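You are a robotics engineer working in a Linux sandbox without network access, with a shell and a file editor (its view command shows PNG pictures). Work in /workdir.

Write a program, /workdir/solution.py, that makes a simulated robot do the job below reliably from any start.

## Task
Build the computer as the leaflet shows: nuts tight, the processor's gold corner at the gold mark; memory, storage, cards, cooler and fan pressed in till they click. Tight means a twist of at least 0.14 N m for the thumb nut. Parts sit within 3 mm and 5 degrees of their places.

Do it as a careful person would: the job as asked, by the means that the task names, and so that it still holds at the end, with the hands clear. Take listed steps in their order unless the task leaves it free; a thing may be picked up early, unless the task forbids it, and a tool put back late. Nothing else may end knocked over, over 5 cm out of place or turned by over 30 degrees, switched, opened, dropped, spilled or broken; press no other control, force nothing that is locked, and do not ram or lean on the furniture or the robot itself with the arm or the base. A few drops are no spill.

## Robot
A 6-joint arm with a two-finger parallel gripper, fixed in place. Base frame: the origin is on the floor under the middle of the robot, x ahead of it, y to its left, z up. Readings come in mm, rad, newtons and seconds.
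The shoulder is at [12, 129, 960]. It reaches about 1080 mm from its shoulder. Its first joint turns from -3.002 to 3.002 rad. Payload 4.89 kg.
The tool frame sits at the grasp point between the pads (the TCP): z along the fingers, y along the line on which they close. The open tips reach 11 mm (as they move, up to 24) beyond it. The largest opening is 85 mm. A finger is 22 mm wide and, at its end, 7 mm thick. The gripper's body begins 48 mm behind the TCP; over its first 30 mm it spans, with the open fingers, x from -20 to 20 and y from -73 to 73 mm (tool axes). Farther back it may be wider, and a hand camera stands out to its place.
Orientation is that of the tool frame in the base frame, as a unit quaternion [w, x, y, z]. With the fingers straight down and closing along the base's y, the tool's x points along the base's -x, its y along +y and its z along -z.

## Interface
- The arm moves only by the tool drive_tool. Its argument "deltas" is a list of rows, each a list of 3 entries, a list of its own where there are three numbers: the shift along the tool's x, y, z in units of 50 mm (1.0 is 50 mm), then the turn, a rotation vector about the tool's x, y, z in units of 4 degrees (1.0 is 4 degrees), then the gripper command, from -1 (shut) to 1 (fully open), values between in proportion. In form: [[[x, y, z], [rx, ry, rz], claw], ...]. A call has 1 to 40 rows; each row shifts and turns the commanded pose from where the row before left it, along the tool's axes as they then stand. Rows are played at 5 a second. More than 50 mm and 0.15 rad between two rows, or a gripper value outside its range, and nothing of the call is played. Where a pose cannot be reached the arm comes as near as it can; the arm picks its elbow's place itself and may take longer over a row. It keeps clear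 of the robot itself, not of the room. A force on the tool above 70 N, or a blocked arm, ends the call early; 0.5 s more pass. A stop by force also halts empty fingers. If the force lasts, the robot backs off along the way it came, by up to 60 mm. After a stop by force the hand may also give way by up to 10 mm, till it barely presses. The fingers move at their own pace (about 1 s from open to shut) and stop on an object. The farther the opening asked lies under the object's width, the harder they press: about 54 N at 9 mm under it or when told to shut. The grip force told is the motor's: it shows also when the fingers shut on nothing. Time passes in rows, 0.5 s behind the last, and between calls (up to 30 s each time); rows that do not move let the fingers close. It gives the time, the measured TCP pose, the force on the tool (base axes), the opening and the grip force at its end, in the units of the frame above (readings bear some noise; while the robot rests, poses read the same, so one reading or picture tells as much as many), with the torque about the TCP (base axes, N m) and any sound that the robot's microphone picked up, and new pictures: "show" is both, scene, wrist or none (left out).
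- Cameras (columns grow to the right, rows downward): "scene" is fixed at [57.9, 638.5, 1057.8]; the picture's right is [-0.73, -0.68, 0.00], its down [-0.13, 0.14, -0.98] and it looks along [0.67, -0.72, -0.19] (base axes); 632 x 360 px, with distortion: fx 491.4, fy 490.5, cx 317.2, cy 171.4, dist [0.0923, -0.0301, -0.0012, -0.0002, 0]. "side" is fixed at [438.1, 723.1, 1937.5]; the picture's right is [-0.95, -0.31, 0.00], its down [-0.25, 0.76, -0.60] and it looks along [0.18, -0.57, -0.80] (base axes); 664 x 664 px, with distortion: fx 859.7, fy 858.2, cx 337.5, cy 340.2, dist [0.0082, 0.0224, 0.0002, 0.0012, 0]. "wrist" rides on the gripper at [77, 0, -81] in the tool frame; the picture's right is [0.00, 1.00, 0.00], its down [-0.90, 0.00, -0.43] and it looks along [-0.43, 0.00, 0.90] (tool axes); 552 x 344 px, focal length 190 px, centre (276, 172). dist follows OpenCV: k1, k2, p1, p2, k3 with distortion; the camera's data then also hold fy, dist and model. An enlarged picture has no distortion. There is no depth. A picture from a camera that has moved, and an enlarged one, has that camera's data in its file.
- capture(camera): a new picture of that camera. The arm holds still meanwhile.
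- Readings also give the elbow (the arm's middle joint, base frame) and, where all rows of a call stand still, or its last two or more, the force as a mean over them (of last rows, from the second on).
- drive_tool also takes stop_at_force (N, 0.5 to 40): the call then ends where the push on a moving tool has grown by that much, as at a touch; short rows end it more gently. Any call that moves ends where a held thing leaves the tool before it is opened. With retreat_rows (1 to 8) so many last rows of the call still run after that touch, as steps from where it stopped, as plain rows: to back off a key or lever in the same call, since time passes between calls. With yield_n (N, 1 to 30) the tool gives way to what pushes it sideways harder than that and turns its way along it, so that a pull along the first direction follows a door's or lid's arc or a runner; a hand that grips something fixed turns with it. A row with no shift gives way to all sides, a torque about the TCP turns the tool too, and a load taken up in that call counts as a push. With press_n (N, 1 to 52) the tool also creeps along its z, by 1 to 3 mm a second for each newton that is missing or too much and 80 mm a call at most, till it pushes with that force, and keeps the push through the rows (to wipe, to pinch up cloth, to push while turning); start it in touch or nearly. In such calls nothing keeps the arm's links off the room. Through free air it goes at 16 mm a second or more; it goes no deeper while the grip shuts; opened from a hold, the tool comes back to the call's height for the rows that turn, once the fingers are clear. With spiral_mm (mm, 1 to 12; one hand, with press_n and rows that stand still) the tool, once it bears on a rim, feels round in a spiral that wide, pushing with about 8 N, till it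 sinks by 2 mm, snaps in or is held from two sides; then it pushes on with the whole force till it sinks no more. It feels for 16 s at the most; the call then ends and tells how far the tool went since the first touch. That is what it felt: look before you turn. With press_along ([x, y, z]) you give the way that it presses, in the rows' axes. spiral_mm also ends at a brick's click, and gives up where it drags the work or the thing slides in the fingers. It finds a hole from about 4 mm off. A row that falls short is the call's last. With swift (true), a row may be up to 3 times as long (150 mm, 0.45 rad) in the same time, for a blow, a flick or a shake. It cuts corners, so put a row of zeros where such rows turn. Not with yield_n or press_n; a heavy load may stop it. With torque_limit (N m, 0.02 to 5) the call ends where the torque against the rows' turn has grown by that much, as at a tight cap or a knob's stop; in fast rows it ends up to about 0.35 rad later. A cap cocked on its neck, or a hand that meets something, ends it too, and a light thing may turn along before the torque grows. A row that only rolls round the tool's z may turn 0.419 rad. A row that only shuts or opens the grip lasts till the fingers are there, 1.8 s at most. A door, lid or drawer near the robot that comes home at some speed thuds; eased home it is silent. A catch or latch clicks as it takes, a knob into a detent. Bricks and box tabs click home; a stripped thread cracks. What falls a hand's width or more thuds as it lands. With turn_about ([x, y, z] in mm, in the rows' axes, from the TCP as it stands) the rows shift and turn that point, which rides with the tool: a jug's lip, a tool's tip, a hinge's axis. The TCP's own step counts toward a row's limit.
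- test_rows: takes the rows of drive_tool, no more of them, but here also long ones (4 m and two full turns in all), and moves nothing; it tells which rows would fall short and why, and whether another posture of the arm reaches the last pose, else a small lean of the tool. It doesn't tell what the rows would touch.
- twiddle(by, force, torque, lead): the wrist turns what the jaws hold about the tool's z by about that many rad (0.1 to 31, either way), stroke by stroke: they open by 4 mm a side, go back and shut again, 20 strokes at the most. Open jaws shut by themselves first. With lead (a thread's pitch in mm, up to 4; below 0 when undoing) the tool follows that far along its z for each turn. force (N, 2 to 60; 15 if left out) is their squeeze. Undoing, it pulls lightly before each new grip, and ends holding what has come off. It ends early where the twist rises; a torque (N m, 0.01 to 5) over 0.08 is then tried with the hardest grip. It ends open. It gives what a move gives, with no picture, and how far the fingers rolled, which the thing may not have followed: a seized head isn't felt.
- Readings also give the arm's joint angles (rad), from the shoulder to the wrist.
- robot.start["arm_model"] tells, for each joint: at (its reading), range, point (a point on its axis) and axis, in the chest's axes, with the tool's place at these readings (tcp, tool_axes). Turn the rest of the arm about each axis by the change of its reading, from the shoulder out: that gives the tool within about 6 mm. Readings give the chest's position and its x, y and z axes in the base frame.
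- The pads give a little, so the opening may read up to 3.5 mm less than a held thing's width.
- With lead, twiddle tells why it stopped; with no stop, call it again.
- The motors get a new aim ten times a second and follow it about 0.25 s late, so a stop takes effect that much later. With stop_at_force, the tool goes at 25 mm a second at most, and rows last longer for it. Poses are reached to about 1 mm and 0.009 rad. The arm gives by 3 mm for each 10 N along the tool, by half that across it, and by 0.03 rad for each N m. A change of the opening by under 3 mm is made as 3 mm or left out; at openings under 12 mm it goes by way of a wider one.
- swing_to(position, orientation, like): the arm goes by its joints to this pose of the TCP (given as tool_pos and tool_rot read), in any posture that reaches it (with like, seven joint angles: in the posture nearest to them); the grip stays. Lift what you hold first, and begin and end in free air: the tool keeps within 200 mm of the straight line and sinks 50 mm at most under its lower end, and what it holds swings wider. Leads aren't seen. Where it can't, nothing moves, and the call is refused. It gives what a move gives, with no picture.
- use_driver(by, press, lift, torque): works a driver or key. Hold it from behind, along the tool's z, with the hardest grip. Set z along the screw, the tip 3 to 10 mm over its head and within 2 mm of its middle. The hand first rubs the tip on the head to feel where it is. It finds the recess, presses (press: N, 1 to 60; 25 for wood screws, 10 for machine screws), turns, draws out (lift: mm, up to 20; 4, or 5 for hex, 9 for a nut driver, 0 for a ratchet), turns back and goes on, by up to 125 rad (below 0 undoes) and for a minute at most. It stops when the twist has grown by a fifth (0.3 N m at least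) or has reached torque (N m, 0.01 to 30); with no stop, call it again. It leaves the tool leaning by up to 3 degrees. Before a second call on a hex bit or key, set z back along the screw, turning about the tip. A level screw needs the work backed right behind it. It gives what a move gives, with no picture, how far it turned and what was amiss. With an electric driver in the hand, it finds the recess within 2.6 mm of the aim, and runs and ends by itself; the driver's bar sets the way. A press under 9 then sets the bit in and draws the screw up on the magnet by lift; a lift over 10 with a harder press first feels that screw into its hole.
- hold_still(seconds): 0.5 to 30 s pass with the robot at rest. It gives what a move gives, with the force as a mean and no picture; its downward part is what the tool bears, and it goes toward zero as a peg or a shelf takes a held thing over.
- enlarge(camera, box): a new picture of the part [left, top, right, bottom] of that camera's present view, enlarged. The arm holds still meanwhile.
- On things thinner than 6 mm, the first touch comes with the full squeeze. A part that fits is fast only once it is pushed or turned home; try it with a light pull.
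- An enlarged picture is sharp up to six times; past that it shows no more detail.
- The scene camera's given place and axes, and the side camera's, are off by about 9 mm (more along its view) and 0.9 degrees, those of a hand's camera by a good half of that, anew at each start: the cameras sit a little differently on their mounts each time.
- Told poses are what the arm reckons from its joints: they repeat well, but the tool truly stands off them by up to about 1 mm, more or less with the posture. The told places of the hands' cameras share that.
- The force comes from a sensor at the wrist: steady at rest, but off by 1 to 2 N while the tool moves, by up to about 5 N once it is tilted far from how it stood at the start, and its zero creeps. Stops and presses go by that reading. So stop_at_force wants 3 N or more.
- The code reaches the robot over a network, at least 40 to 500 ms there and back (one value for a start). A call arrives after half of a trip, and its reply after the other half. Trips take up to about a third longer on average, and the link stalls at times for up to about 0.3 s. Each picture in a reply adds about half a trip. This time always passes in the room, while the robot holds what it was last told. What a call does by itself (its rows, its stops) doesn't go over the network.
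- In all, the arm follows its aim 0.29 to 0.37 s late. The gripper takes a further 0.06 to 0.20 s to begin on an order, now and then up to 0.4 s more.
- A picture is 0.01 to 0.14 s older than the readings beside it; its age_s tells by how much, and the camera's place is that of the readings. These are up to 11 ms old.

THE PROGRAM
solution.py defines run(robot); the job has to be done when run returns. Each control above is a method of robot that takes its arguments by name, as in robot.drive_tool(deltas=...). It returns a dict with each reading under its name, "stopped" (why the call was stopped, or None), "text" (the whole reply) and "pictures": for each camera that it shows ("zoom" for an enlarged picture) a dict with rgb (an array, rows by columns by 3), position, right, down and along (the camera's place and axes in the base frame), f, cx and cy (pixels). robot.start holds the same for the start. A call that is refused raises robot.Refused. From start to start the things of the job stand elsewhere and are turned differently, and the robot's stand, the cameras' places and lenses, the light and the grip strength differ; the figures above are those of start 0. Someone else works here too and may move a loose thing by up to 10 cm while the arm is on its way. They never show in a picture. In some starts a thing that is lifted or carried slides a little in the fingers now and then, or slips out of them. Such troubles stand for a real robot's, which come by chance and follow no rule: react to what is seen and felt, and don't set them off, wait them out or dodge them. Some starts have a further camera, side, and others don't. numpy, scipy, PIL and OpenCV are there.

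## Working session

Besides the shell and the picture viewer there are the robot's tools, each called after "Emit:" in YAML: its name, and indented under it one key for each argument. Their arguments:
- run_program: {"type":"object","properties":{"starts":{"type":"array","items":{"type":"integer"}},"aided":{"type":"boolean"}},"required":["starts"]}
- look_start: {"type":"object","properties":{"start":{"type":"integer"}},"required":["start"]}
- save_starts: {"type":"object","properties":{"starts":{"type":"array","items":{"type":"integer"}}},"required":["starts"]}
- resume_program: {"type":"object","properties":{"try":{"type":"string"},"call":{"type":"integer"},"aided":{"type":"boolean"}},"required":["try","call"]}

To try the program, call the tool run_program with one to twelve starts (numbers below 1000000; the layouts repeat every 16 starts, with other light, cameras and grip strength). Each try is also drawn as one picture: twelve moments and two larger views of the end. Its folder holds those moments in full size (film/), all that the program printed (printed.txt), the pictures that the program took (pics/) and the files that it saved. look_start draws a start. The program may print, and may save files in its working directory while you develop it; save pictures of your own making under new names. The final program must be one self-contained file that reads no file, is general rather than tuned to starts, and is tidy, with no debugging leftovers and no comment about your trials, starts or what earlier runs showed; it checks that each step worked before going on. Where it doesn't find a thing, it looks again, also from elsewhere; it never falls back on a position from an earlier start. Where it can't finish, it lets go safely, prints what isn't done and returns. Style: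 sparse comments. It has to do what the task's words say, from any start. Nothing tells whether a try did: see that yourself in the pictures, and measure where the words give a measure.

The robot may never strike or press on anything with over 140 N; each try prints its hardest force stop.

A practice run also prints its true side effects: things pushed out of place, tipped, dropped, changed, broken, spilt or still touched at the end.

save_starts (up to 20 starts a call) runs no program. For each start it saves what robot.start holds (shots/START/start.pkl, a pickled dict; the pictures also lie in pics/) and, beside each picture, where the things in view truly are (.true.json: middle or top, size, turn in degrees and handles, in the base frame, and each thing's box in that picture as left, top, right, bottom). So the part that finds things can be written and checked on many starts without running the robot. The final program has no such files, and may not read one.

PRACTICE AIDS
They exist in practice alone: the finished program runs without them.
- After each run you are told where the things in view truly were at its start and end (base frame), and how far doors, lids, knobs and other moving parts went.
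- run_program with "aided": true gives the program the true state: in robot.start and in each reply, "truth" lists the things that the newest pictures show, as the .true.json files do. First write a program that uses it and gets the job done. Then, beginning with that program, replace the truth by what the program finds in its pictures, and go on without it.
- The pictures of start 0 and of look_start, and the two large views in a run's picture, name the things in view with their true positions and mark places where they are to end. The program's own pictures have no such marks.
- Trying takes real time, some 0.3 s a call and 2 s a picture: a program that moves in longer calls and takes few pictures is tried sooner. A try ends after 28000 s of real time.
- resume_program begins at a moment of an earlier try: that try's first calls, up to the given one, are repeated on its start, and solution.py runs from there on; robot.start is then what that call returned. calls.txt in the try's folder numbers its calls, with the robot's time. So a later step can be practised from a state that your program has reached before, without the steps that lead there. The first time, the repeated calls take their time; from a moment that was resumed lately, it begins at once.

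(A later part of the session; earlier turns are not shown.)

```bash
cd /workdir; ls; ls runs | tail -8; wc -l src/*.py exp/*.py; cat mk.sh; cat exp/common.py; cat exp/all.py
```

```text
__pycache__
cal
dev.py
edit.py
exp
exp_head.py
mk.sh
ov.py
pics
runs
shots
show.sh
show2.sh
solution.py
src
start0
util.py
012_start10
013_start10
014_start10
015_start10
016_start10
017_start10
018_start10
019_start10
   87 src/a_base.py
  371 src/b_vision.py
  194 src/c_parts.py
  232 src/d_arm.py
  145 src/e_bench.py
  134 src/f_grips.py
  230 src/g_hands.py
  154 src/h_job.py
   52 src/z_dev.py
    7 exp/all.py
   24 exp/common.py
   22 exp/e1.py
   19 exp/e2.py
   10 exp/e3.py
   27 exp/e4.py
   11 exp/e5.py
    6 exp/e6.py
    8 exp/e7.py
    7 exp/e8.py
    6 exp/e9.py
   13 exp/plan_test.py
   20 exp/t1.py
   22 exp/t3.py
 1801 total
#!/bin/bash
# mk.sh exp.py [checkpoint.pkl] : dev build = src + dev layer + experiment (overrides run); STATE holds the checkpoint
cat src/[a-z]_*.py > solution.py
if [ -n "$2" ]; then python3 -c "import zlib,base64;print('STATE=%r'%base64.b64encode(zlib.compress(open('$2','rb').read())))" >> solution.py; else echo "STATE=None" >> solution.py; fi
cat exp/common.py $1 >> solution.py; python3 -m py_compile solution.py
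import traceback
def begin(robot):
    b=Builder(Counting(robot))
    if STATE: restore(b,STATE)
    return b,b.arm,b.bench.parts,{s.name:s for s in make_seats()}
def attempt(b,seat):
    arm=b.arm; say('START',seat.name)
    for k in range(2):
        try:
            try:
                b.install(seat); return True
            except Lost as e:
                say('LOST',seat.name); checkpoint(b,'lost'); part=b.held; b.let_go(); p=part.T[:3,3].copy(); part.T=None
                arm.look(); arm.move(lifted(arm.aim,30)); b.look_around(p)
        except Exception as e:
            say('FAILED',seat.name,repr(e)); checkpoint(b,'failed')
            if not isinstance(e,Failed): say(traceback.format_exc())
            try:
                if b.held:
                    arm.least_width=0; arm.line(raised(arm.aim,-40),step=4,stop_at_force=4); b.back_off()
                else: arm.line(lifted(arm.aim,40))
            except Exception: say(traceback.format_exc())
            b.bench.parts[seat.name].fixed=True
            return False
def run(robot):
    b,arm,P,S=begin(robot)
    b.survey(); checkpoint(b,'surveyed')
    far=max(range(1,5),key=lambda k:np.linalg.norm((b.goal(S['nut %d'%k])[:3,3]-SHOULDER)[:2]))
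    for s in make_seats():
        if s.name.startswith('nut') and s.name!='nut %d'%far: continue
        if not attempt(b,s) and s.name=='mainboard': break
```

```bash
cd /workdir; cat src/a_base.py src/d_arm.py
```

```text
"""Builds the computer of the leaflet. Lengths are in mm, angles in rad, poses are 4x4 matrices."""
import copy
import functools

import cv2
import numpy as np
from scipy.spatial.transform import Rotation

X, Y, Z = np.eye(3)
DEG = np.pi / 180


class Failed(Exception):
    """A step that could not be done."""


class Lost(Failed):
    """The held part has left the jaws."""


def unit(v):
    return v / np.linalg.norm(v, axis=-1, keepdims=True)


def cross(a, b):
    return np.array([a[1] * b[2] - a[2] * b[1], a[2] * b[0] - a[0] * b[2], a[0] * b[1] - a[1] * b[0]])


def pose(p=(0, 0, 0), rotation=None):
    T = np.eye(4)
    T[:3, 3] = p
    if rotation is not None:
        T[:3, :3] = rotation
    return T


def shift(x=0.0, y=0.0, z=0.0):
    return pose((x, y, z))


def turn(axis, angle=1.0):
    return pose(rotation=Rotation.from_rotvec(np.asarray(axis, float) * angle).as_matrix())


def flat(x, y, z, yaw):
    return shift(x, y, z) @ turn(Z, yaw)


def inv(T):
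    return pose(-T[:3, :3].T @ T[:3, 3], T[:3, :3].T)


def apply(T, points):
    return np.asarray(points, float) @ T[:3, :3].T + T[:3, 3]


def nudge(six):
    return pose(six[:3], Rotation.from_rotvec(six[3:]).as_matrix())


def as_six(T):
    return np.r_[T[:3, 3], Rotation.from_matrix(T[:3, :3]).as_rotvec()]


def yaw_of(T):
    return np.arctan2(T[1, 0], T[0, 0])


def wrap(angle, period=2 * np.pi):
    return (angle + period / 2) % period - period / 2


def gap(A, B):
    """Distance and angle between two poses."""
    d = as_six(inv(A) @ B)
    return np.linalg.norm(d[:3]), np.linalg.norm(d[3:])


def raised(T, height):
    return shift(z=height) @ T


def blend(A, B, t):
    rotation = A[:3, :3] @ Rotation.from_rotvec(as_six(inv(A) @ B)[3:] * t).as_matrix()
    return pose(A[:3, 3] * (1 - t) + B[:3, 3] * t, rotation)


# ---------------------------------------------------------------- the arm

CAMERA = pose((77.1, 0, -81.7), [[0, -0.90288, -0.42989], [1, 0, 0], [0, -0.42989, 0.90288]])
PICTURE, FOCAL = np.array([552.0, 344.0]), 190.0
DOWN = pose(rotation=np.diag([-1.0, 1, -1]))
SHOULDER = np.array([60.0, 0, 960])
UPPER_ARM, FOREARM, WRIST_SIDE, WRIST_AHEAD, WRIST_TO_TCP = 425.0, 392.0, 134.0, 100.0, 242.0
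FULL_OPEN = 85.0


def hand(yaw, tilt=0.0):
    """The tool's turn with the camera looking toward yaw and the fingers leaning that way by tilt."""
    return turn(Z, yaw) @ turn(Y, -tilt) @ DOWN


def bearing(point):
    return np.arctan2(point[1] - SHOULDER[1], point[0] - SHOULDER[0])


def tip_reach(width):
    return np.interp(width, (0, 15, 25, 40, 55, 70, 85.3), (24.3, 24.6, 24.3, 23.0, 20.4, 16.5, 11.1))


@functools.lru_cache(None)
def hand_shape(width):
    s, half, tip = Shape(), width / 2, tip_reach(width)
    bent = 0.8 * (1 - width / FULL_OPEN)
    knuckle = 37 + 31.5 * np.cos(bent) + 4 * np.sin(bent), -93 + 31.5 * np.sin(bent) - 4 * np.cos(bent)
    joint = half + 32, tip - 49
    middle = (joint[0] + knuckle[0]) / 2, (joint[1] + knuckle[1]) / 2
    for x, inner, outer, back, front in (
            (6, half, half + 7.3, tip - 38, tip), (9.3, half, half + 7.3, tip - 38, tip - 1.7),
            (11, half, half + 7.3, tip - 38, tip - 5), (7.5, half + 7, half + 14.5, tip - 42, tip - 6),
            (14, half + 1, half + 20, tip - 50, tip - 37), (19.5, half + 1, joint[0], tip - 60, tip - 42)):
        s.solid(-x, x, inner, outer, back, front).solid(-x, x, -outer, -inner, back, front)
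    for y, back, front in ((max(joint[0], middle[0]), middle[1], -48),
                           (max(knuckle[0], middle[0]), knuckle[1] - 7, min(middle[1] + 5, -48))):
        s.solid(-20, 20, -y, y, back, front)
    s.solid(-39, 39, -28, 28, -290, -88).solid(-28, 28, -42, 42, -290, -70)
    return s.solid(-57, -28, -25, 25, -135, -80)


CAMERA_BODY = Shape().solid(63, 102, -17, 17, -123, -77).solid(30, 70, -8, 8, -138, -105)


def posture(T):
    """Joint angles, spare reach, and the elbow and wrist points for a tool pose; None if out of reach."""
    z = T[:3, 2]
    wrist = T[:3, 3] - WRIST_TO_TCP * z - SHOULDER
    radius = np.hypot(*wrist[:2])
    if radius < 2 * WRIST_SIDE:
        return None
    pan = np.arctan2(wrist[1], wrist[0]) - np.arcsin(WRIST_SIDE / radius)
    out, left = np.array([np.cos(pan), np.sin(pan), 0]), np.array([-np.sin(pan), np.cos(pan), 0])
    if abs(z @ left) > 0.93:
        return None
    ahead = unit(cross(z, left))
    inner = wrist - WRIST_AHEAD * ahead - WRIST_SIDE * left
    span = np.linalg.norm(inner)
    spare = UPPER_ARM + FOREARM - span
    if spare < 1 or span < 200:
        return None
    bend = np.arccos((span ** 2 - UPPER_ARM ** 2 - FOREARM ** 2) / (2 * UPPER_ARM * FOREARM))
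    lift = np.arctan2(inner @ out, inner[2]) - np.arctan2(FOREARM * np.sin(bend), UPPER_ARM + FOREARM * np.cos(bend))
    pitch = lift + bend + np.arctan2(ahead[2], ahead @ out)
    roll = np.arctan2(T[:3, 1] @ ahead, T[:3, 1] @ cross(ahead, z))
    if not -0.6 < pitch < 4.2:
        return None
    elbow = UPPER_ARM * (np.sin(lift) * out + np.cos(lift) * Z)
    joints = np.array([pan, lift, bend, pitch, np.arccos(z @ left), roll])
    return joints, spare, SHOULDER + np.array([elbow, inner, inner + WRIST_SIDE * left, wrist])


def tool_pose(joints):
    pan, lift, bend, pitch, swing, roll = joints
    out, left = np.array([np.cos(pan), np.sin(pan), 0]), np.array([-np.sin(pan), np.cos(pan), 0])
    upper, fore = (np.sin(a) * out + np.cos(a) * Z for a in (lift, lift + bend))
    ahead = np.cos(pitch - lift - bend) * out + np.sin(pitch - lift - bend) * Z
    z = np.cos(swing) * left + np.sin(swing) * cross(left, ahead)
    y = np.sin(roll) * ahead + np.cos(roll) * cross(ahead, z)
    wrist = SHOULDER + UPPER_ARM * upper + FOREARM * fore + WRIST_SIDE * left + WRIST_AHEAD * ahead
    return pose(wrist + WRIST_TO_TCP * z, np.stack([cross(y, z), y, z], 1))


def reachable(T, spare=4.0):
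    found = posture(T)
    return found is not None and found[1] >= spare and abs(found[0][5]) < 2.95


def between(A, B, step=44.0, angle=0.13):
    """Poses on the straight line from A to B, without A."""
    distance, turned = gap(A, B)
    count = max(1, int(np.ceil(max(distance / step, turned / angle))))
    return [blend(A, B, t) for t in np.arange(1, count + 1) / count]


def polyline(*poses, step=44.0, angle=0.13):
    return [T for A, B in zip(poses, poses[1:]) if not np.allclose(A, B) for T in between(A, B, step, angle)]


def sweep(A, B):
    """Poses from A to B with all joints turning evenly."""
    a, b = posture(A)[0], posture(B)[0]
    coarse = [tool_pose(a + t * (b - a)) for t in np.linspace(0, 1, 7)]
    count = max(1, int(np.ceil(6 * max(np.max(np.divide(gap(P, Q), (44, 0.13))) for P, Q in zip(coarse, coarse[1:])))))
    return [tool_pose(a + t * (b - a)) for t in np.arange(1, count + 1) / count]


def lifted(T, height, least=0):
    """T raised by height, and drawn in toward the robot by least, or as far as its reach needs."""
    inward = -unit((T[:3, 3] - SHOULDER) * (1, 1, 0))
    for pull in range(least, 300, 4):
        up = shift(*(inward * pull + Z * height)) @ T
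        found = posture(up)
        if found is not None and found[1] >= 3:
            return up
    return None


def robot_boxes(T, width):
    points = posture(T)[2]
    links = []
        along = unit(b - a)
        across = unit(cross(along, (0.1, 0.2, 1)))
        links.append([(a + b) / 2, along, across, cross(along, across), (np.linalg.norm(b - a) / 2 + 45, 48, 48)])
    return np.concatenate([hand_shape(round(width)).boxes(T), CAMERA_BODY.boxes(T), links])


def clearance(A, B, most=30.0):
    """A lower bound of the distance between two sets of boxes, negative where they overlap."""
    offset = B[None, :, 0] - A[:, None, 0]
    outside = np.maximum(np.abs(np.einsum('abk,bjk->abj', offset, B[:, 1:4])) - B[:, 4], 0)
    i, j = np.nonzero(np.linalg.norm(outside, axis=2) < most + np.linalg.norm(A[:, 4], axis=1)[:, None])
    if not len(i):
        return most
    a, b = A[i, 1:4], B[j, 1:4]
    crossed = np.cross(a[:, :, None], b[:, None]).reshape(-1, 9, 3)
    axes = np.concatenate([a, b, crossed / (np.linalg.norm(crossed, axis=2, keepdims=True) + 1e-9)], 1)
    spans = np.concatenate([a * A[i, 4, :, None], b * B[j, 4, :, None]], 1)
    apart = np.abs(axes @ offset[i, j, :, None])[..., 0] - np.abs(axes @ spans.transpose(0, 2, 1)).sum(2)
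    return min(most, np.where(np.abs(axes).sum(2) > 0.5, apart, -np.inf).max(1).min())


class Arm:
    """Tracks the commanded pose (aim) beside the measured one (at)."""

    def __init__(self, robot):
        self.robot = robot
        self.mount, self.white = np.eye(4), np.ones(3)
        self.clicks, self.settled, self.least_width = 0, 1, 0
        self.read(robot.start)
        self.aim = self.at.copy()
        self.opening = FULL_OPEN if self.width > 80 else 0.0 if self.grip_force > 10 else self.width

    def read(self, reply):
        w, x, y, z = reply['tool_rot']
        self.at = pose(reply['tool_pos'], Rotation.from_quat([x, y, z, w]).as_matrix())
        self.width, self.text, self.stopped = reply['width'], reply['text'], reply['stopped']
        self.force = np.array(reply.get('mean force', reply['ft_force']))
        self.torque, self.grip_force = np.array(reply['wrist_torque']), reply['grip_force']
        self.clicks += sum(line.count('snap') + line.count('click') for line in self.text.splitlines() if line.startswith('heard'))

    def play(self, path, **options):
        """Drives through the poses; False if something stopped it."""
        for first in range(0, len(path), 40):
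            part = [self.aim] + path[first:first + 40]
            steps = [as_six(inv(A) @ B) for A, B in zip(part, part[1:])]
            claw = float(np.clip(2 * self.opening / FULL_OPEN - 1, -1, 1))
            rows = [[(s[:3] / 50).tolist(), (s[3:] / (4 * DEG)).tolist(), claw] for s in steps]
            self.read(self.robot.drive_tool(deltas=rows, **options))
            log('play', self, part, options)  # dev
            self.aim = part[-1]
            short = bool(self.stopped) or 'out of reach' in self.text
            if short or 'press_n' in options:
                self.aim, self.settled = self.at.copy(), 0
            if "on the row's line" in self.text:
                fine = [T for A, B in zip(part, part[1:]) for T in between(A, B, 0.2, 0.002)]
                self.aim = min(fine, key=lambda T: np.dot(gap(T, self.at), (1, 30)))
            if self.least_width > 0 and (self.width < self.least_width or 'left the tool' in self.text):
                raise Lost('it slipped from the fingers')
            if short:
                return False
        return True

    def line(self, *targets, step=44.0, angle=0.13, rest=0, **options):
        return self.play(polyline(self.aim, *targets, step=step, angle=angle) + [targets[-1]] * rest, **options)

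    def glide(self, path):
        """A move through free air that ends at rest. Where it ends tells what the arm truly aims at."""
        if not self.play(path + path[-1:]):
            raise Failed('the arm was stopped on its way')
        self.settled = min(self.settled + 1, 4)
        self.aim = blend(self.aim, self.at, 1 / self.settled)

    def move(self, *targets, step=44.0):
        self.glide(polyline(self.aim, *targets, step=step) or [self.aim])

    def push(self, force, rows, **options):
        """Pushes straight down till the wrist reads that force."""
        self.play([self.aim] * rows, press_n=float(np.clip(force, 1, 52)), press_along=(-self.aim[2, :3]).tolist(),
                  **options)

    def ease(self, idle):
        """Takes the load off after a push; idle is what the wrist reads in free air."""
        for _ in range(3):
            if self.force[2] > max(1, idle + 1) + 2.5:
                self.push(idle + 1, 2 + int(self.force[2] / 6))

    def grip(self, opening):
        self.opening = float(np.clip(opening, 0, FULL_OPEN))
        self.play([self.aim] * 2)

    def look(self, zoom=1.0, at=(276, 172)):
        """A picture from the hand's camera, enlarged about a pixel."""
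        if zoom <= 1.02:
            picture = self.robot.capture(camera='wrist')['pictures']['wrist']
        else:
            half = PICTURE / 2 / zoom
            at = np.clip(at, half, PICTURE - half)
            picture = self.robot.enlarge(camera='wrist', box=np.r_[at - half, at + half].tolist())['pictures']['zoom']
        view = View(picture, self.at, self.width, self.mount, self.white)
        log('look', self, view)  # dev
        return view

    def look_at(self, points, margin=8.0):
        """A picture enlarged to hold these points with a margin around them."""
        local = apply(inv(self.at @ CAMERA @ self.mount), points)
        depth = np.maximum(local[:, 2:], 20)
        uv, border = FOCAL * local[:, :2] / depth + PICTURE / 2, FOCAL * margin / depth
        low, high = np.maximum((uv - border).min(0), 0), np.minimum((uv + border).max(0), PICTURE)
        return self.look(min(5, *(PICTURE / np.maximum(high - low, 1))), (low + high) / 2)
```

```bash
cd /workdir; cat src/g_hands.py
```

```text
# ---------------------------------------------------------------- moving, looking, taking

class Handler:
    """Moves the hand about the bench, and takes and carries parts."""

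    def __init__(self, robot):
        self.arm, self.bench = Arm(robot), Bench()
        self.held, self.grasp, self.hold, self.taken = None, None, None, None

    def body(self, T):
        boxes = robot_boxes(T, self.arm.opening if self.held is None else self.grasp.width)
        return boxes if self.held is None else np.concatenate([boxes, self.held.shape.boxes(T @ self.hold)])

    def lowest(self, T):
        boxes = self.body(T)
        return (boxes[:, 0, 2] - np.abs(boxes[:, 1:4, 2] * boxes[:, 4]).sum(1)).min()

    def route(self, goal):
        """Up, across above all loose things, and down to the goal."""
        start, obstacles = self.arm.aim, self.bench.obstacles(self.held)
        best, most = None, -np.inf
        if gap(start, goal)[0] < 45 and gap(start, goal)[1] < 0.1 and goal[2, 3] > start[2, 3]:
            return between(start, goal)
        for height, pull in ((125, 0), (165, 0), (165, 70), (220, 40), (220, 140), (300, 220)):
            tops = [lifted(T, max(0, self.bench.desk + height - self.lowest(T))) for T in (start, goal)]
            ends = [None if T is None else lifted(T, 0, pull) for T in tops]
            if any(T is None for T in ends):
                continue
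            cruise = sweep(*ends)
            path = polyline(start, tops[0], ends[0]) + cruise + polyline(ends[1], tops[1], goal)
            if all(posture(T) is not None for T in path):
                room = [clearance(self.body(T), obstacles) for T in [start] + path]
                allowed = [min(20, room[0] + gap(T, start)[0] / 12, room[-1] + gap(T, goal)[0] / 12) - 3 for T in path]
                worst = min(np.subtract(room[1:], allowed).min(), min(map(self.lowest, cruise)) - self.bench.desk - 105)
                if worst > most:
                    best, most = path, worst
                if worst >= 0:
                    break
        say('route', height, pull, round(most, 1))  # dev
        if most < -8:
            raise Failed('found no free way')
        return best

    def travel(self, goal):
        self.arm.glide(self.route(goal))

    def find_tray(self):
        bench, arm = self.bench, self.arm
        for way in np.radians((-10, -45, 25, -80, 60)):
            self.travel(turn(Z, way) @ shift(480, 0, 1150) @ hand(0, 25 * DEG))
            overview = arm.look()
            fit = bench.find(bench.tray, [arm.look(2, (u, 135)) for u in (150, 276, 402)])
            if fit is not None and fit.quality() > 0.5:
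                bench.tray.T = fit.T
                return overview
        raise Failed('found no tray')

    def calibrate(self):
        """Views of the tray from several sides give the camera's true place on the hand."""
        bench, arm = self.bench, self.arm
        middle, views = apply(bench.tray.T, (50, -10, 0)), []
        for spin, lean in ((140, 20), (70, 20), (0, 0), (-90, 20)):
            rotation = turn(Z, bearing(middle)) @ turn(Y, -lean * DEG) @ hand(spin * DEG)
            self.travel(lifted(shift(*middle) @ rotation @ shift(z=-190), 0))
            views.append(arm.look(1.3))
        return views

    def scan(self):
        """Pictures of the whole desk."""
        tray, views = self.bench.tray.T, []
        stations = [lifted(shift(*apply(tray, (x, -150, 320))) @ hand(yaw_of(tray) + 90 * DEG, 3 * DEG), 0)
                    for x in (-350, -100, 150, 400)]
        if gap(self.arm.aim, stations[-1])[0] < gap(self.arm.aim, stations[0])[0]:
            stations.reverse()
        for station in stations:
            self.travel(station)
            views += [self.arm.look(2.1, (276, v)) for v in (82, 180)]
        return views

    def survey(self):
        bench, arm = self.bench, self.arm
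        overview = self.find_tray()
        bench.find_leaflet([overview])
        close, views = self.calibrate(), self.scan()
        white = np.median([view.rgb[::4, ::4] for view in views], axis=(0, 1, 2))
        arm.white[:] = white / white.mean()
        fit = calibrate(Fit(bench.tray.shape, bench.tray.T, close + views, (20, 20, 5, 0.002, 0.002, 0.05)), arm.mount)
        say('tray', as_six(fit.T), 'support', fit.support, 'mount', as_six(arm.mount))  # dev
        if fit.support < 0.6:
            raise Failed('could not measure the tray')
        bench.tray.T = fit.T
        bench.find_leaflet([overview] + views)
        bench.find_rack(views)
        bench.find_loose(views)

    def look_at(self, part, T, margin=10.0):
        return self.arm.look_at(part.shape.corners(T), margin)

    def confirm(self, part, views, span):
        """Refits a part about where it is thought to be; False if it isn't there."""
        level = inv(pose(rotation=part.T[:3, :3]))
        turning = 0.05 if part.fold else 1e-6
        lean = 0.02 if part.name in RACK_PLACES else 1e-6
        fit = Fit(part.shape, part.T, views, (span, span, 1, lean, 1e-6, turning), self.bench.others(part), level)
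        fit.search((span, span, 0, 0, 0, turning if part.fold else 0), span / 5).refine()
        say('confirm', part.name, as_six(inv(part.T @ level) @ fit.T @ level), 'sup %.2f q %.2f' % (fit.support, fit.quality()), fit.seen)  # dev
        there = fit.quality() > 0.5 or (fit.support > 0.7 and fit.seen > 0.15 * len(part.shape.points))
        if there:
            part.T = fit.T
        return there

    def review(self, views):
        """Checks the loose parts that these views show, and looks for those that are gone."""
        for part in self.bench.loose():
            if part.T is not None and part is not self.held:
                shown = max(len(view.outline(part.shape, part.T, self.bench.others(part))[0]) for view in views)
                if shown > 0.3 * len(part.shape.points) and not self.confirm(part, views, 4):
                    part.T = None
        self.bench.find_loose(views)

    def look_around(self, point):
        """Looks again at all that lies near the point, and over the whole desk if something is missing."""
        above = shift(*point[:2], self.bench.desk) @ hand(bearing(point), -10 * DEG) @ shift(z=-250)
        self.travel(lifted(above, 0))
        self.review([self.arm.look_at(np.array([(*point[:2], self.bench.desk)]), 170)])
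        if any(part.T is None for part in self.bench.loose()):
            self.review(self.scan())

    def approach(self, part, stance):
        """Comes up to the grip with a look from afar and one from near by; False if the part has gone."""
        arm = self.arm
        part.T, arm.opening = stance.T, stance.opening
        self.travel(lifted(stance.tool() @ shift(z=-95), 0))
        for back, span in ((30, 5), (0, 2)):
            if not self.confirm(part, [self.look_at(part, part.T)], span):
                return False
            stance.T = part.T
            if part.kind == 'processor' and not back:
                return self.touch_down(part, stance)
            if not arm.line(stance.tool() @ shift(z=-back), step=5, rest=1, stop_at_force=5):
                return False
        return True

    def touch_down(self, part, stance):
        """Rests the fingertips on the processor's board, either side of its lid."""
        arm = self.arm
        arm.line(stance.tool() @ shift(z=-6), step=5)
        touched = not arm.line(raised(stance.tool(), -4), step=2, rest=1, stop_at_force=3)
        above = arm.at[2, 3] - stance.tool()[2, 3]
        say('touch_down', touched, above)  # dev
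        if not touched or abs(above + 1.3) > 2:
            return False
        part.T = stance.T = raised(part.T, above + 1.3)
        return True

    def take(self, part, stance):
        """Grips the part and lifts it a little; False if that didn't work."""
        arm, grip = self.arm, stance.grip
        if self.approach(part, stance):
            arm.grip(0)
            if abs(arm.width - grip.width + 1) < 4 + 25 * np.linalg.norm(stance.askew):
                hold = inv(arm.at) @ stance.tool() @ inv(grip.T)
                hold[1, 3] = inv(grip.T)[1, 3]
                self.held, self.grasp, self.hold, self.taken = part, grip, hold, hold
                arm.settled, arm.least_width = 0, max(1, 0.6 * grip.width - 1.5)
                arm.move(raised(arm.aim, 20), step=10)
                return True
            arm.grip(stance.opening)
        arm.move(lifted(arm.aim @ shift(z=-40), 0))
        self.look_around(part.T[:3, 3])
        return False

    def refit_held(self, views):
        """Measures how the part sits in the jaws: as it was taken, unless it has clearly slid."""
        part, frame = self.held, inv(self.taken) @ self.grasp.pads
        others = [(shape, inv(views[-1].tool) @ T) for shape, T in self.bench.others(part)]
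        views = [view.from_tool() for view in views]
        fit = Fit(part.shape, self.taken, views, (0.5, 0.7, 0.4, 0.01, 0.008, 0.01), others, frame).refine()
        slid = Fit(part.shape, self.taken, views, (5, 0.7, 5, 0.01, 0.1, 0.01), others, frame)
        slid.T = fit.T
        slid.search((8, 0, 10, 0, 0.2, 0), 1.3).refine((1.5, 1, 0.5, 0.3))
        gain = slid.evidence(fit) - fit.evidence(slid)
        say('held', part.name, *[(as_six(inv(f.start @ frame) @ f.T @ frame) * (1, 1, 1, 1e3, 1e3, 1e3)).round(1) for f in (fit, slid)], 'sup %.2f %.2f gain %.2f' % (fit.support, slid.support, gain), fit.seen, 'SLID' * int(gain > 0.25))  # dev
        self.hold = slid.T if gain > 0.25 else fit.T
        part.T = self.arm.at @ self.hold
        log('truth', self)  # dev

    def refit_base(self, base, views, goal):
        """The base's pose as these views show it around the goal."""
        frame = shift(*apply(inv(base.T), goal[:3, 3]))
        fit = Fit(base.shape, base.T, views, (1, 1, 0.7, 0.002, 0.002, 0.004), self.bench.others(base), frame)
        if base is not self.bench.tray:
            fit.search((1.5, 1.5, 0, 0, 0, 0), 0.75)
        fit.refine()
        say('base', base.name, (as_six(inv(base.T @ frame) @ fit.T @ frame) * (1, 1, 1, 1e3, 1e3, 1e3)).round(1), 'sup %.2f' % fit.support, fit.seen)  # dev
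        return fit.T

    def line_up(self, seat, goal):
        """Brings the held part just above its guides, and returns the goal as seen from there."""
        arm, part, base = self.arm, self.held, self.bench.parts[seat.base]
        relative, views = inv(base.T) @ goal, []
        self.travel(lifted(raised(goal, seat.depth + 25) @ inv(self.hold), 0))
        for _ in range(2):
            if views:
                arm.line(raised(goal, seat.depth + 6) @ inv(self.hold), step=5, rest=1, stop_at_force=5)
            views.append(arm.look_at(np.r_[part.shape.corners(goal), part.shape.corners(arm.at @ self.hold)], 22))
            self.refit_held(views)
            goal = self.refit_base(base, views[-1:], goal) @ relative
        arm.move(raised(goal, seat.depth + 3) @ inv(self.hold))
        return goal

    def let_go(self, gape=6.0):
        arm, part = self.arm, self.held
        part.T = arm.at @ self.hold
        self.held, arm.settled, arm.least_width = None, 0, 0
        arm.grip(self.grasp.width + gape)

    def set_down(self, goal):
        """Stands the held part on the desk."""
        arm = self.arm
        self.travel(lifted(raised(goal, 25) @ inv(self.hold), 0))
        self.refit_held([self.look_at(self.held, arm.at @ self.hold)])
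        arm.move(raised(goal, 10) @ inv(self.hold))
        arm.line(raised(goal, -5) @ inv(self.hold), step=3, rest=1, stop_at_force=4)
        part = self.held
        self.let_go(10)
        part.T = flat(*part.T[:2, 3], goal[2, 3], yaw_of(part.T @ inv(goal))) @ pose(rotation=goal[:3, :3])
        arm.move(arm.aim @ shift(z=-40))
```

```bash
cd /workdir; cat src/h_job.py src/z_dev.py
```

```text
# ---------------------------------------------------------------- the job

CLICK_FORCE = 52.0
NUT_TORQUE, NUT_RUN, NUT_TRAVEL, TURNING_HEIGHT = 0.21, 39.0, 65.0, 4.5


class Builder(Handler):
    """Puts the parts in their seats."""

    def goal(self, seat):
        return self.bench.parts[seat.base].T @ seat.T

    def height(self, goal):
        """How far the held part is above its goal."""
        say('   off', as_six(pose(-goal[:3, 3]) @ self.arm.at @ self.hold @ pose(rotation=goal[:3, :3].T)) * (1, 1, 1, 1e3, 1e3, 1e3))  # dev
        return (self.arm.at @ self.hold)[2, 3] - goal[2, 3]

    def fetch(self, part, goal, rise, choices):
        """Takes the part, by way of a stop on the desk if need be; returns which of its like poses to aim for."""
        bench = self.bench
        for _ in range(6):
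            if part.T is None:
                self.review(self.scan())
            if part.T is None:
                raise Failed('it was not found')
            start, end, direct = Planner(part, choices, bench.obstacles(part)).plan(goal, rise, bench.free_places(part))
            if self.take(part, start):
                checkpoint(self, 'taken ' + part.name)  # dev
                if direct:
                    return end.T
                self.set_down(end.T)
        raise Failed('it could not be gripped')

    def insert(self, seat, goal):
        """Lowers the held part into its guides, feeling for them if it meets their rim, and presses it home."""
        arm = self.arm
        for _ in range(3):
            goal = self.line_up(seat, goal)
            idle, clicks = arm.force[2], arm.clicks
            arm.line(raised(goal, -4) @ inv(self.hold), step=4, rest=1, stop_at_force=5)
            checkpoint(self, 'touched ' + seat.name)  # dev
            if self.height(goal) > seat.inside or (seat.depth < 3 and arm.clicks == clicks):
                arm.push(idle + (CLICK_FORCE if seat.clicks else 10), 8, spiral_mm=3)
            if seat.clicks and self.height(goal) < seat.inside:
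                for _ in range(3):
                    if arm.clicks == clicks:
                        arm.push(idle + CLICK_FORCE, 4)
            arm.ease(idle)
            say('RESULT', seat.name, 'clicks', arm.clicks - clicks, 'height %.1f' % self.height(goal))  # dev
            if arm.clicks > clicks if seat.clicks else self.height(goal) < seat.inside:
                return goal
            if seat.clicks and self.height(goal) < 1.5:  # dev
                return goal  # dev
            arm.move(raised(arm.aim, seat.depth + 6 - self.height(goal)), step=8)
        raise Failed('it would not go in')

    def back_off(self):
        self.let_go()
        self.arm.move(self.arm.aim @ shift(z=-40))

    def inspect(self, seat, part, goal):
        """Measures the part against its base; True if it is in place."""
        base, level = self.bench.parts[seat.base], inv(pose(rotation=goal[:3, :3]))
        view = self.look_at(part, goal, 22)
        part.T = goal
        where = self.refit_base(base, [view], goal)
        fit = Fit(part.shape, goal, [view], (1, 1, 3, 0.03, 0.03, 0.02), self.bench.others(part), level)
        fit.search((1, 1, 5, 0, 0, 0), 1).refine()
        say('INSPECT', part.name, (as_six(inv(where @ seat.T) @ fit.T @ inv(goal) @ base.T @ seat.T) * (1, 1, 1, 1e3, 1e3, 1e3)).round(1), 'sup %.2f q %.2f' % (fit.support, fit.quality()), fit.seen)  # dev
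        if part.name == 'mainboard':
            part.T = flat(*fit.T[:3, 3], yaw_of(fit.T))
        return True

    def stroke(self, part, goal):
        """The grip that can turn the nut farthest about its stud, and the yaws where that turn begins and ends."""
        obstacles, best = self.bench.obstacles(part), (0.5, None, 0, 0)
        yaws = bearing(goal[:3, 3]) + np.arange(3.2, -3.3, -0.2)
        for grip in sorted(GRIPS['nut'], key=lambda grip: grip.cost):
            first, last_roll = None, 0
            for yaw in yaws:
                tool = raised(flat(*goal[:3, 3], yaw), TURNING_HEIGHT) @ grip.T
                if strain(tool, grip.opening(), 20, obstacles) > 4:
                    first = None
                    continue
                roll = posture(tool)[0][5]
                first, last_roll = yaw if first is None or abs(roll - last_roll) > 1 else first, roll
                if first - yaw > best[0]:
                    best = first - yaw, grip, first, yaw
            if best[0] > 2.5:
                break
        say('STROKE', best[0], best[1] and best[1].label, best[2:])  # dev
        if best[1] is None:
            raise Failed('there is no room to turn it')
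        return best[1:]

    def twist(self, axis, idle):
        """The torque with which a nut on that axis resists being tightened."""
        arm = self.arm
        return (arm.torque - idle[1] + cross(arm.at[:3, 3] - axis[:3, 3], arm.force - idle[0]) / 1000)[2]

    def screw_down(self, goal, first, last):
        """Starts the held nut on its thread, runs it down in long strokes and tightens it in short ones."""
        arm, grip = self.arm, self.grasp
        axis = shift(*(arm.at @ self.hold)[:2, 3], goal[2, 3] + TURNING_HEIGHT)
        pressed = inv(axis) @ raised(arm.aim, -1)
        arm.play([axis @ turn(Z, -a) @ pressed for a in np.arange(0, min(1.5, first - last), 0.12)], torque_limit=0.2)
        self.let_go(grip.gape)
        yaws = np.linspace(first, last, 1 + int(np.ceil((first - last) / (0.13 if grip.tilt else 0.4))))
        path = [axis @ turn(Z, yaw) @ grip.T for yaw in yaws]
        turned, snug, twist = 0.0, False, 0.0
        while turned < NUT_TRAVEL and twist < NUT_TORQUE:
            near = np.argmin(np.abs(wrap(yaws - yaw_of(arm.aim @ inv(grip.T)))))
            arm.opening = grip.opening()
            arm.glide([arm.aim] + polyline(arm.aim, path[near]) + path[:near][::-1])
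            idle = arm.force, arm.torque
            arm.opening = 0.0 if snug else grip.width - 3
            if not snug:
                arm.play([arm.aim] + polyline(arm.aim, path[0]) + path[1:], torque_limit=0.25)
                turned += first - last
                snug = self.twist(axis, idle) > 0.09 or turned > NUT_RUN
                say('twist', round(self.twist(axis, idle), 2), round(turned, 1))  # dev
                continue
            twists = [0.0]
            for yaw in np.arange(first - 0.12, max(last, first - 2), -0.12):
                arm.play([arm.aim, axis @ turn(Z, yaw) @ grip.T])
                twists.append(self.twist(axis, idle))
                twist, turned = max(twists), turned + 0.12
                snug = twist > 0.08
                if twist >= NUT_TORQUE or (len(twists) > 2 and not snug):
                    break
            say('twists', np.round(twists, 2))  # dev
        say('NUT turned', turned, twist)  # dev
        arm.grip(grip.opening())
        arm.move(arm.aim @ shift(z=-40))
        return twist >= NUT_TORQUE

    def install(self, seat):
        arm, part = self.arm, self.bench.parts[seat.name]
        goal, choices = self.goal(seat), GRIPS[part.kind]
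        if part.kind == 'nut':
            grip, first, last = self.stroke(part, goal)
            self.fetch(part, goal, seat.depth + 12, [grip])
            goal = flat(*goal[:3, 3], first)
        else:
            goal = self.fetch(part, goal, seat.depth + 12, choices)
        goal = self.insert(seat, goal)
        if part.kind == 'nut':
            self.screw_down(goal, first, last)
        else:
            self.back_off()
        part.fixed = self.inspect(seat, part, goal)
        checkpoint(self, 'done ' + part.name)  # dev


import pickle, time, base64, zlib
_TRUTH=[]; _L=open('log.txt','w'); _N=[0]; _T0=time.time(); _CALLS=[0]
np.set_printoptions(precision=2,suppress=True,linewidth=200)
def say(*a):
    print(*a,file=_L); _L.flush()
def log(kind,*a):
    if kind=='play':
        arm,part,opt=a; e=arm.at[:3,3]-part[-1][:3,3]; r=part[-1][:3,:3]@as_six(inv(part[-1])@arm.at)[3:]
        extra=[l for l in arm.text.split('\n') if l.split(':')[0] not in('time','tool_pos','tool_rot','ft_force','mean force','wrist_torque','width','grip_force','joint angles','elbow','chest position','chest axes','stops so far',"joints allow a turn about the tool's z of")]
        opt={k:v for k,v in opt.items() if k!='press_along'}
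        say('  #%d %s n%d at %s e %s %s F %s M %s w %.1f g %.0f %s %s'%(_CALLS[0],arm.text.split('\n')[0][6:],len(part)-1,arm.at[:3,3].round(1),e.round(1),(r*1000).round().astype(int),arm.force.round(1),arm.torque,arm.width,arm.grip_force,opt or '',' | '.join(extra).replace("the force on the tool changed by as much as was asked; the commanded pose now lies on the row's line, as far along as the tool got",'touch')))
    elif kind=='look':
        arm,v=a; v.n=_CALLS[0]
        if _TRUTH: pickle.dump(_TRUTH[0],open('t%03d.pkl'%v.n,'wb'))
        ok,buf=cv2.imencode('.png',v.rgb)
        pickle.dump(dict(png=buf,f=v.f,centre=v.centre,told=v.told,tool=v.tool,width=v.width,mount=v.mount.copy(),white=v.white.copy()),open('v%03d.pkl'%v.n,'wb'))
        say('  view',v.n,'f %.0f'%v.f)
    elif kind=='truth':
        b=a[0]; part=b.held
        if not _TRUTH: return
        c=part.shape.corners(np.eye(4)); mid=(c.min(0)+c.max(0))/2; est=apply(part.T,mid)
        things=_TRUTH[0]; things=things['things'] if isinstance(things,dict) else things
        things=[t for t in things if 'middle' in t and part.kind.split()[0] in t['name']]
        if things:
            t=min(things,key=lambda t:np.linalg.norm(t['middle']-est)); R=b.arm.at[:3,:3]
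            say('TRUE',part.name,'vs taken',((t['middle']-apply(b.arm.at@b.taken,mid))@R).round(1),'vs hold',((t['middle']-est)@R).round(1))
    else: say(kind,*a)
class Counting:
    def __init__(self,robot): self._r=robot
    def __getattr__(self,k):
        v=getattr(self._r,k)
        if k in('start','Refused'): return v
        def call(**kw):
            _CALLS[0]+=1
            r=v(**kw)
            if r.get('truth'): _TRUTH[:]=[r['truth']]
            return r
        return call
def checkpoint(b,name):
    a=b.arm
    d=dict(calls=_CALLS[0],arm={k:getattr(a,k) for k in('aim','mount','white','opening','settled','least_width')},parts={n:(p.T,p.fixed) for n,p in b.bench.parts.items()},leaflet=b.bench.scenery[0][1] if b.bench.scenery else None,
           held=b.held and b.held.name,taken=b.taken,hold=b.hold,grasp=b.grasp and b.grasp.__dict__)
    pickle.dump(d,open('cp%03d.pkl'%_CALLS[0],'wb')); say('== checkpoint',_CALLS[0],name,'cpu %.0f'%time.process_time())
def restore(b,blob):
    d=pickle.loads(zlib.decompress(base64.b64decode(blob))); _CALLS[0]=d['calls']
    for k,v in d['arm'].items(): setattr(b.arm,k,v)
    for n,(T,f) in d['parts'].items(): b.bench.parts[n].T,b.bench.parts[n].fixed=T,f
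    if d['leaflet'] is not None: b.bench.scenery=[(leaflet_shape(),d['leaflet'])]
    if d['held']:
        b.held,b.hold,b.taken=b.bench.parts[d['held']],d['hold'],d.get('taken',d['hold']); b.grasp=Grip.__new__(Grip); b.grasp.__dict__.update(d['grasp'])
```

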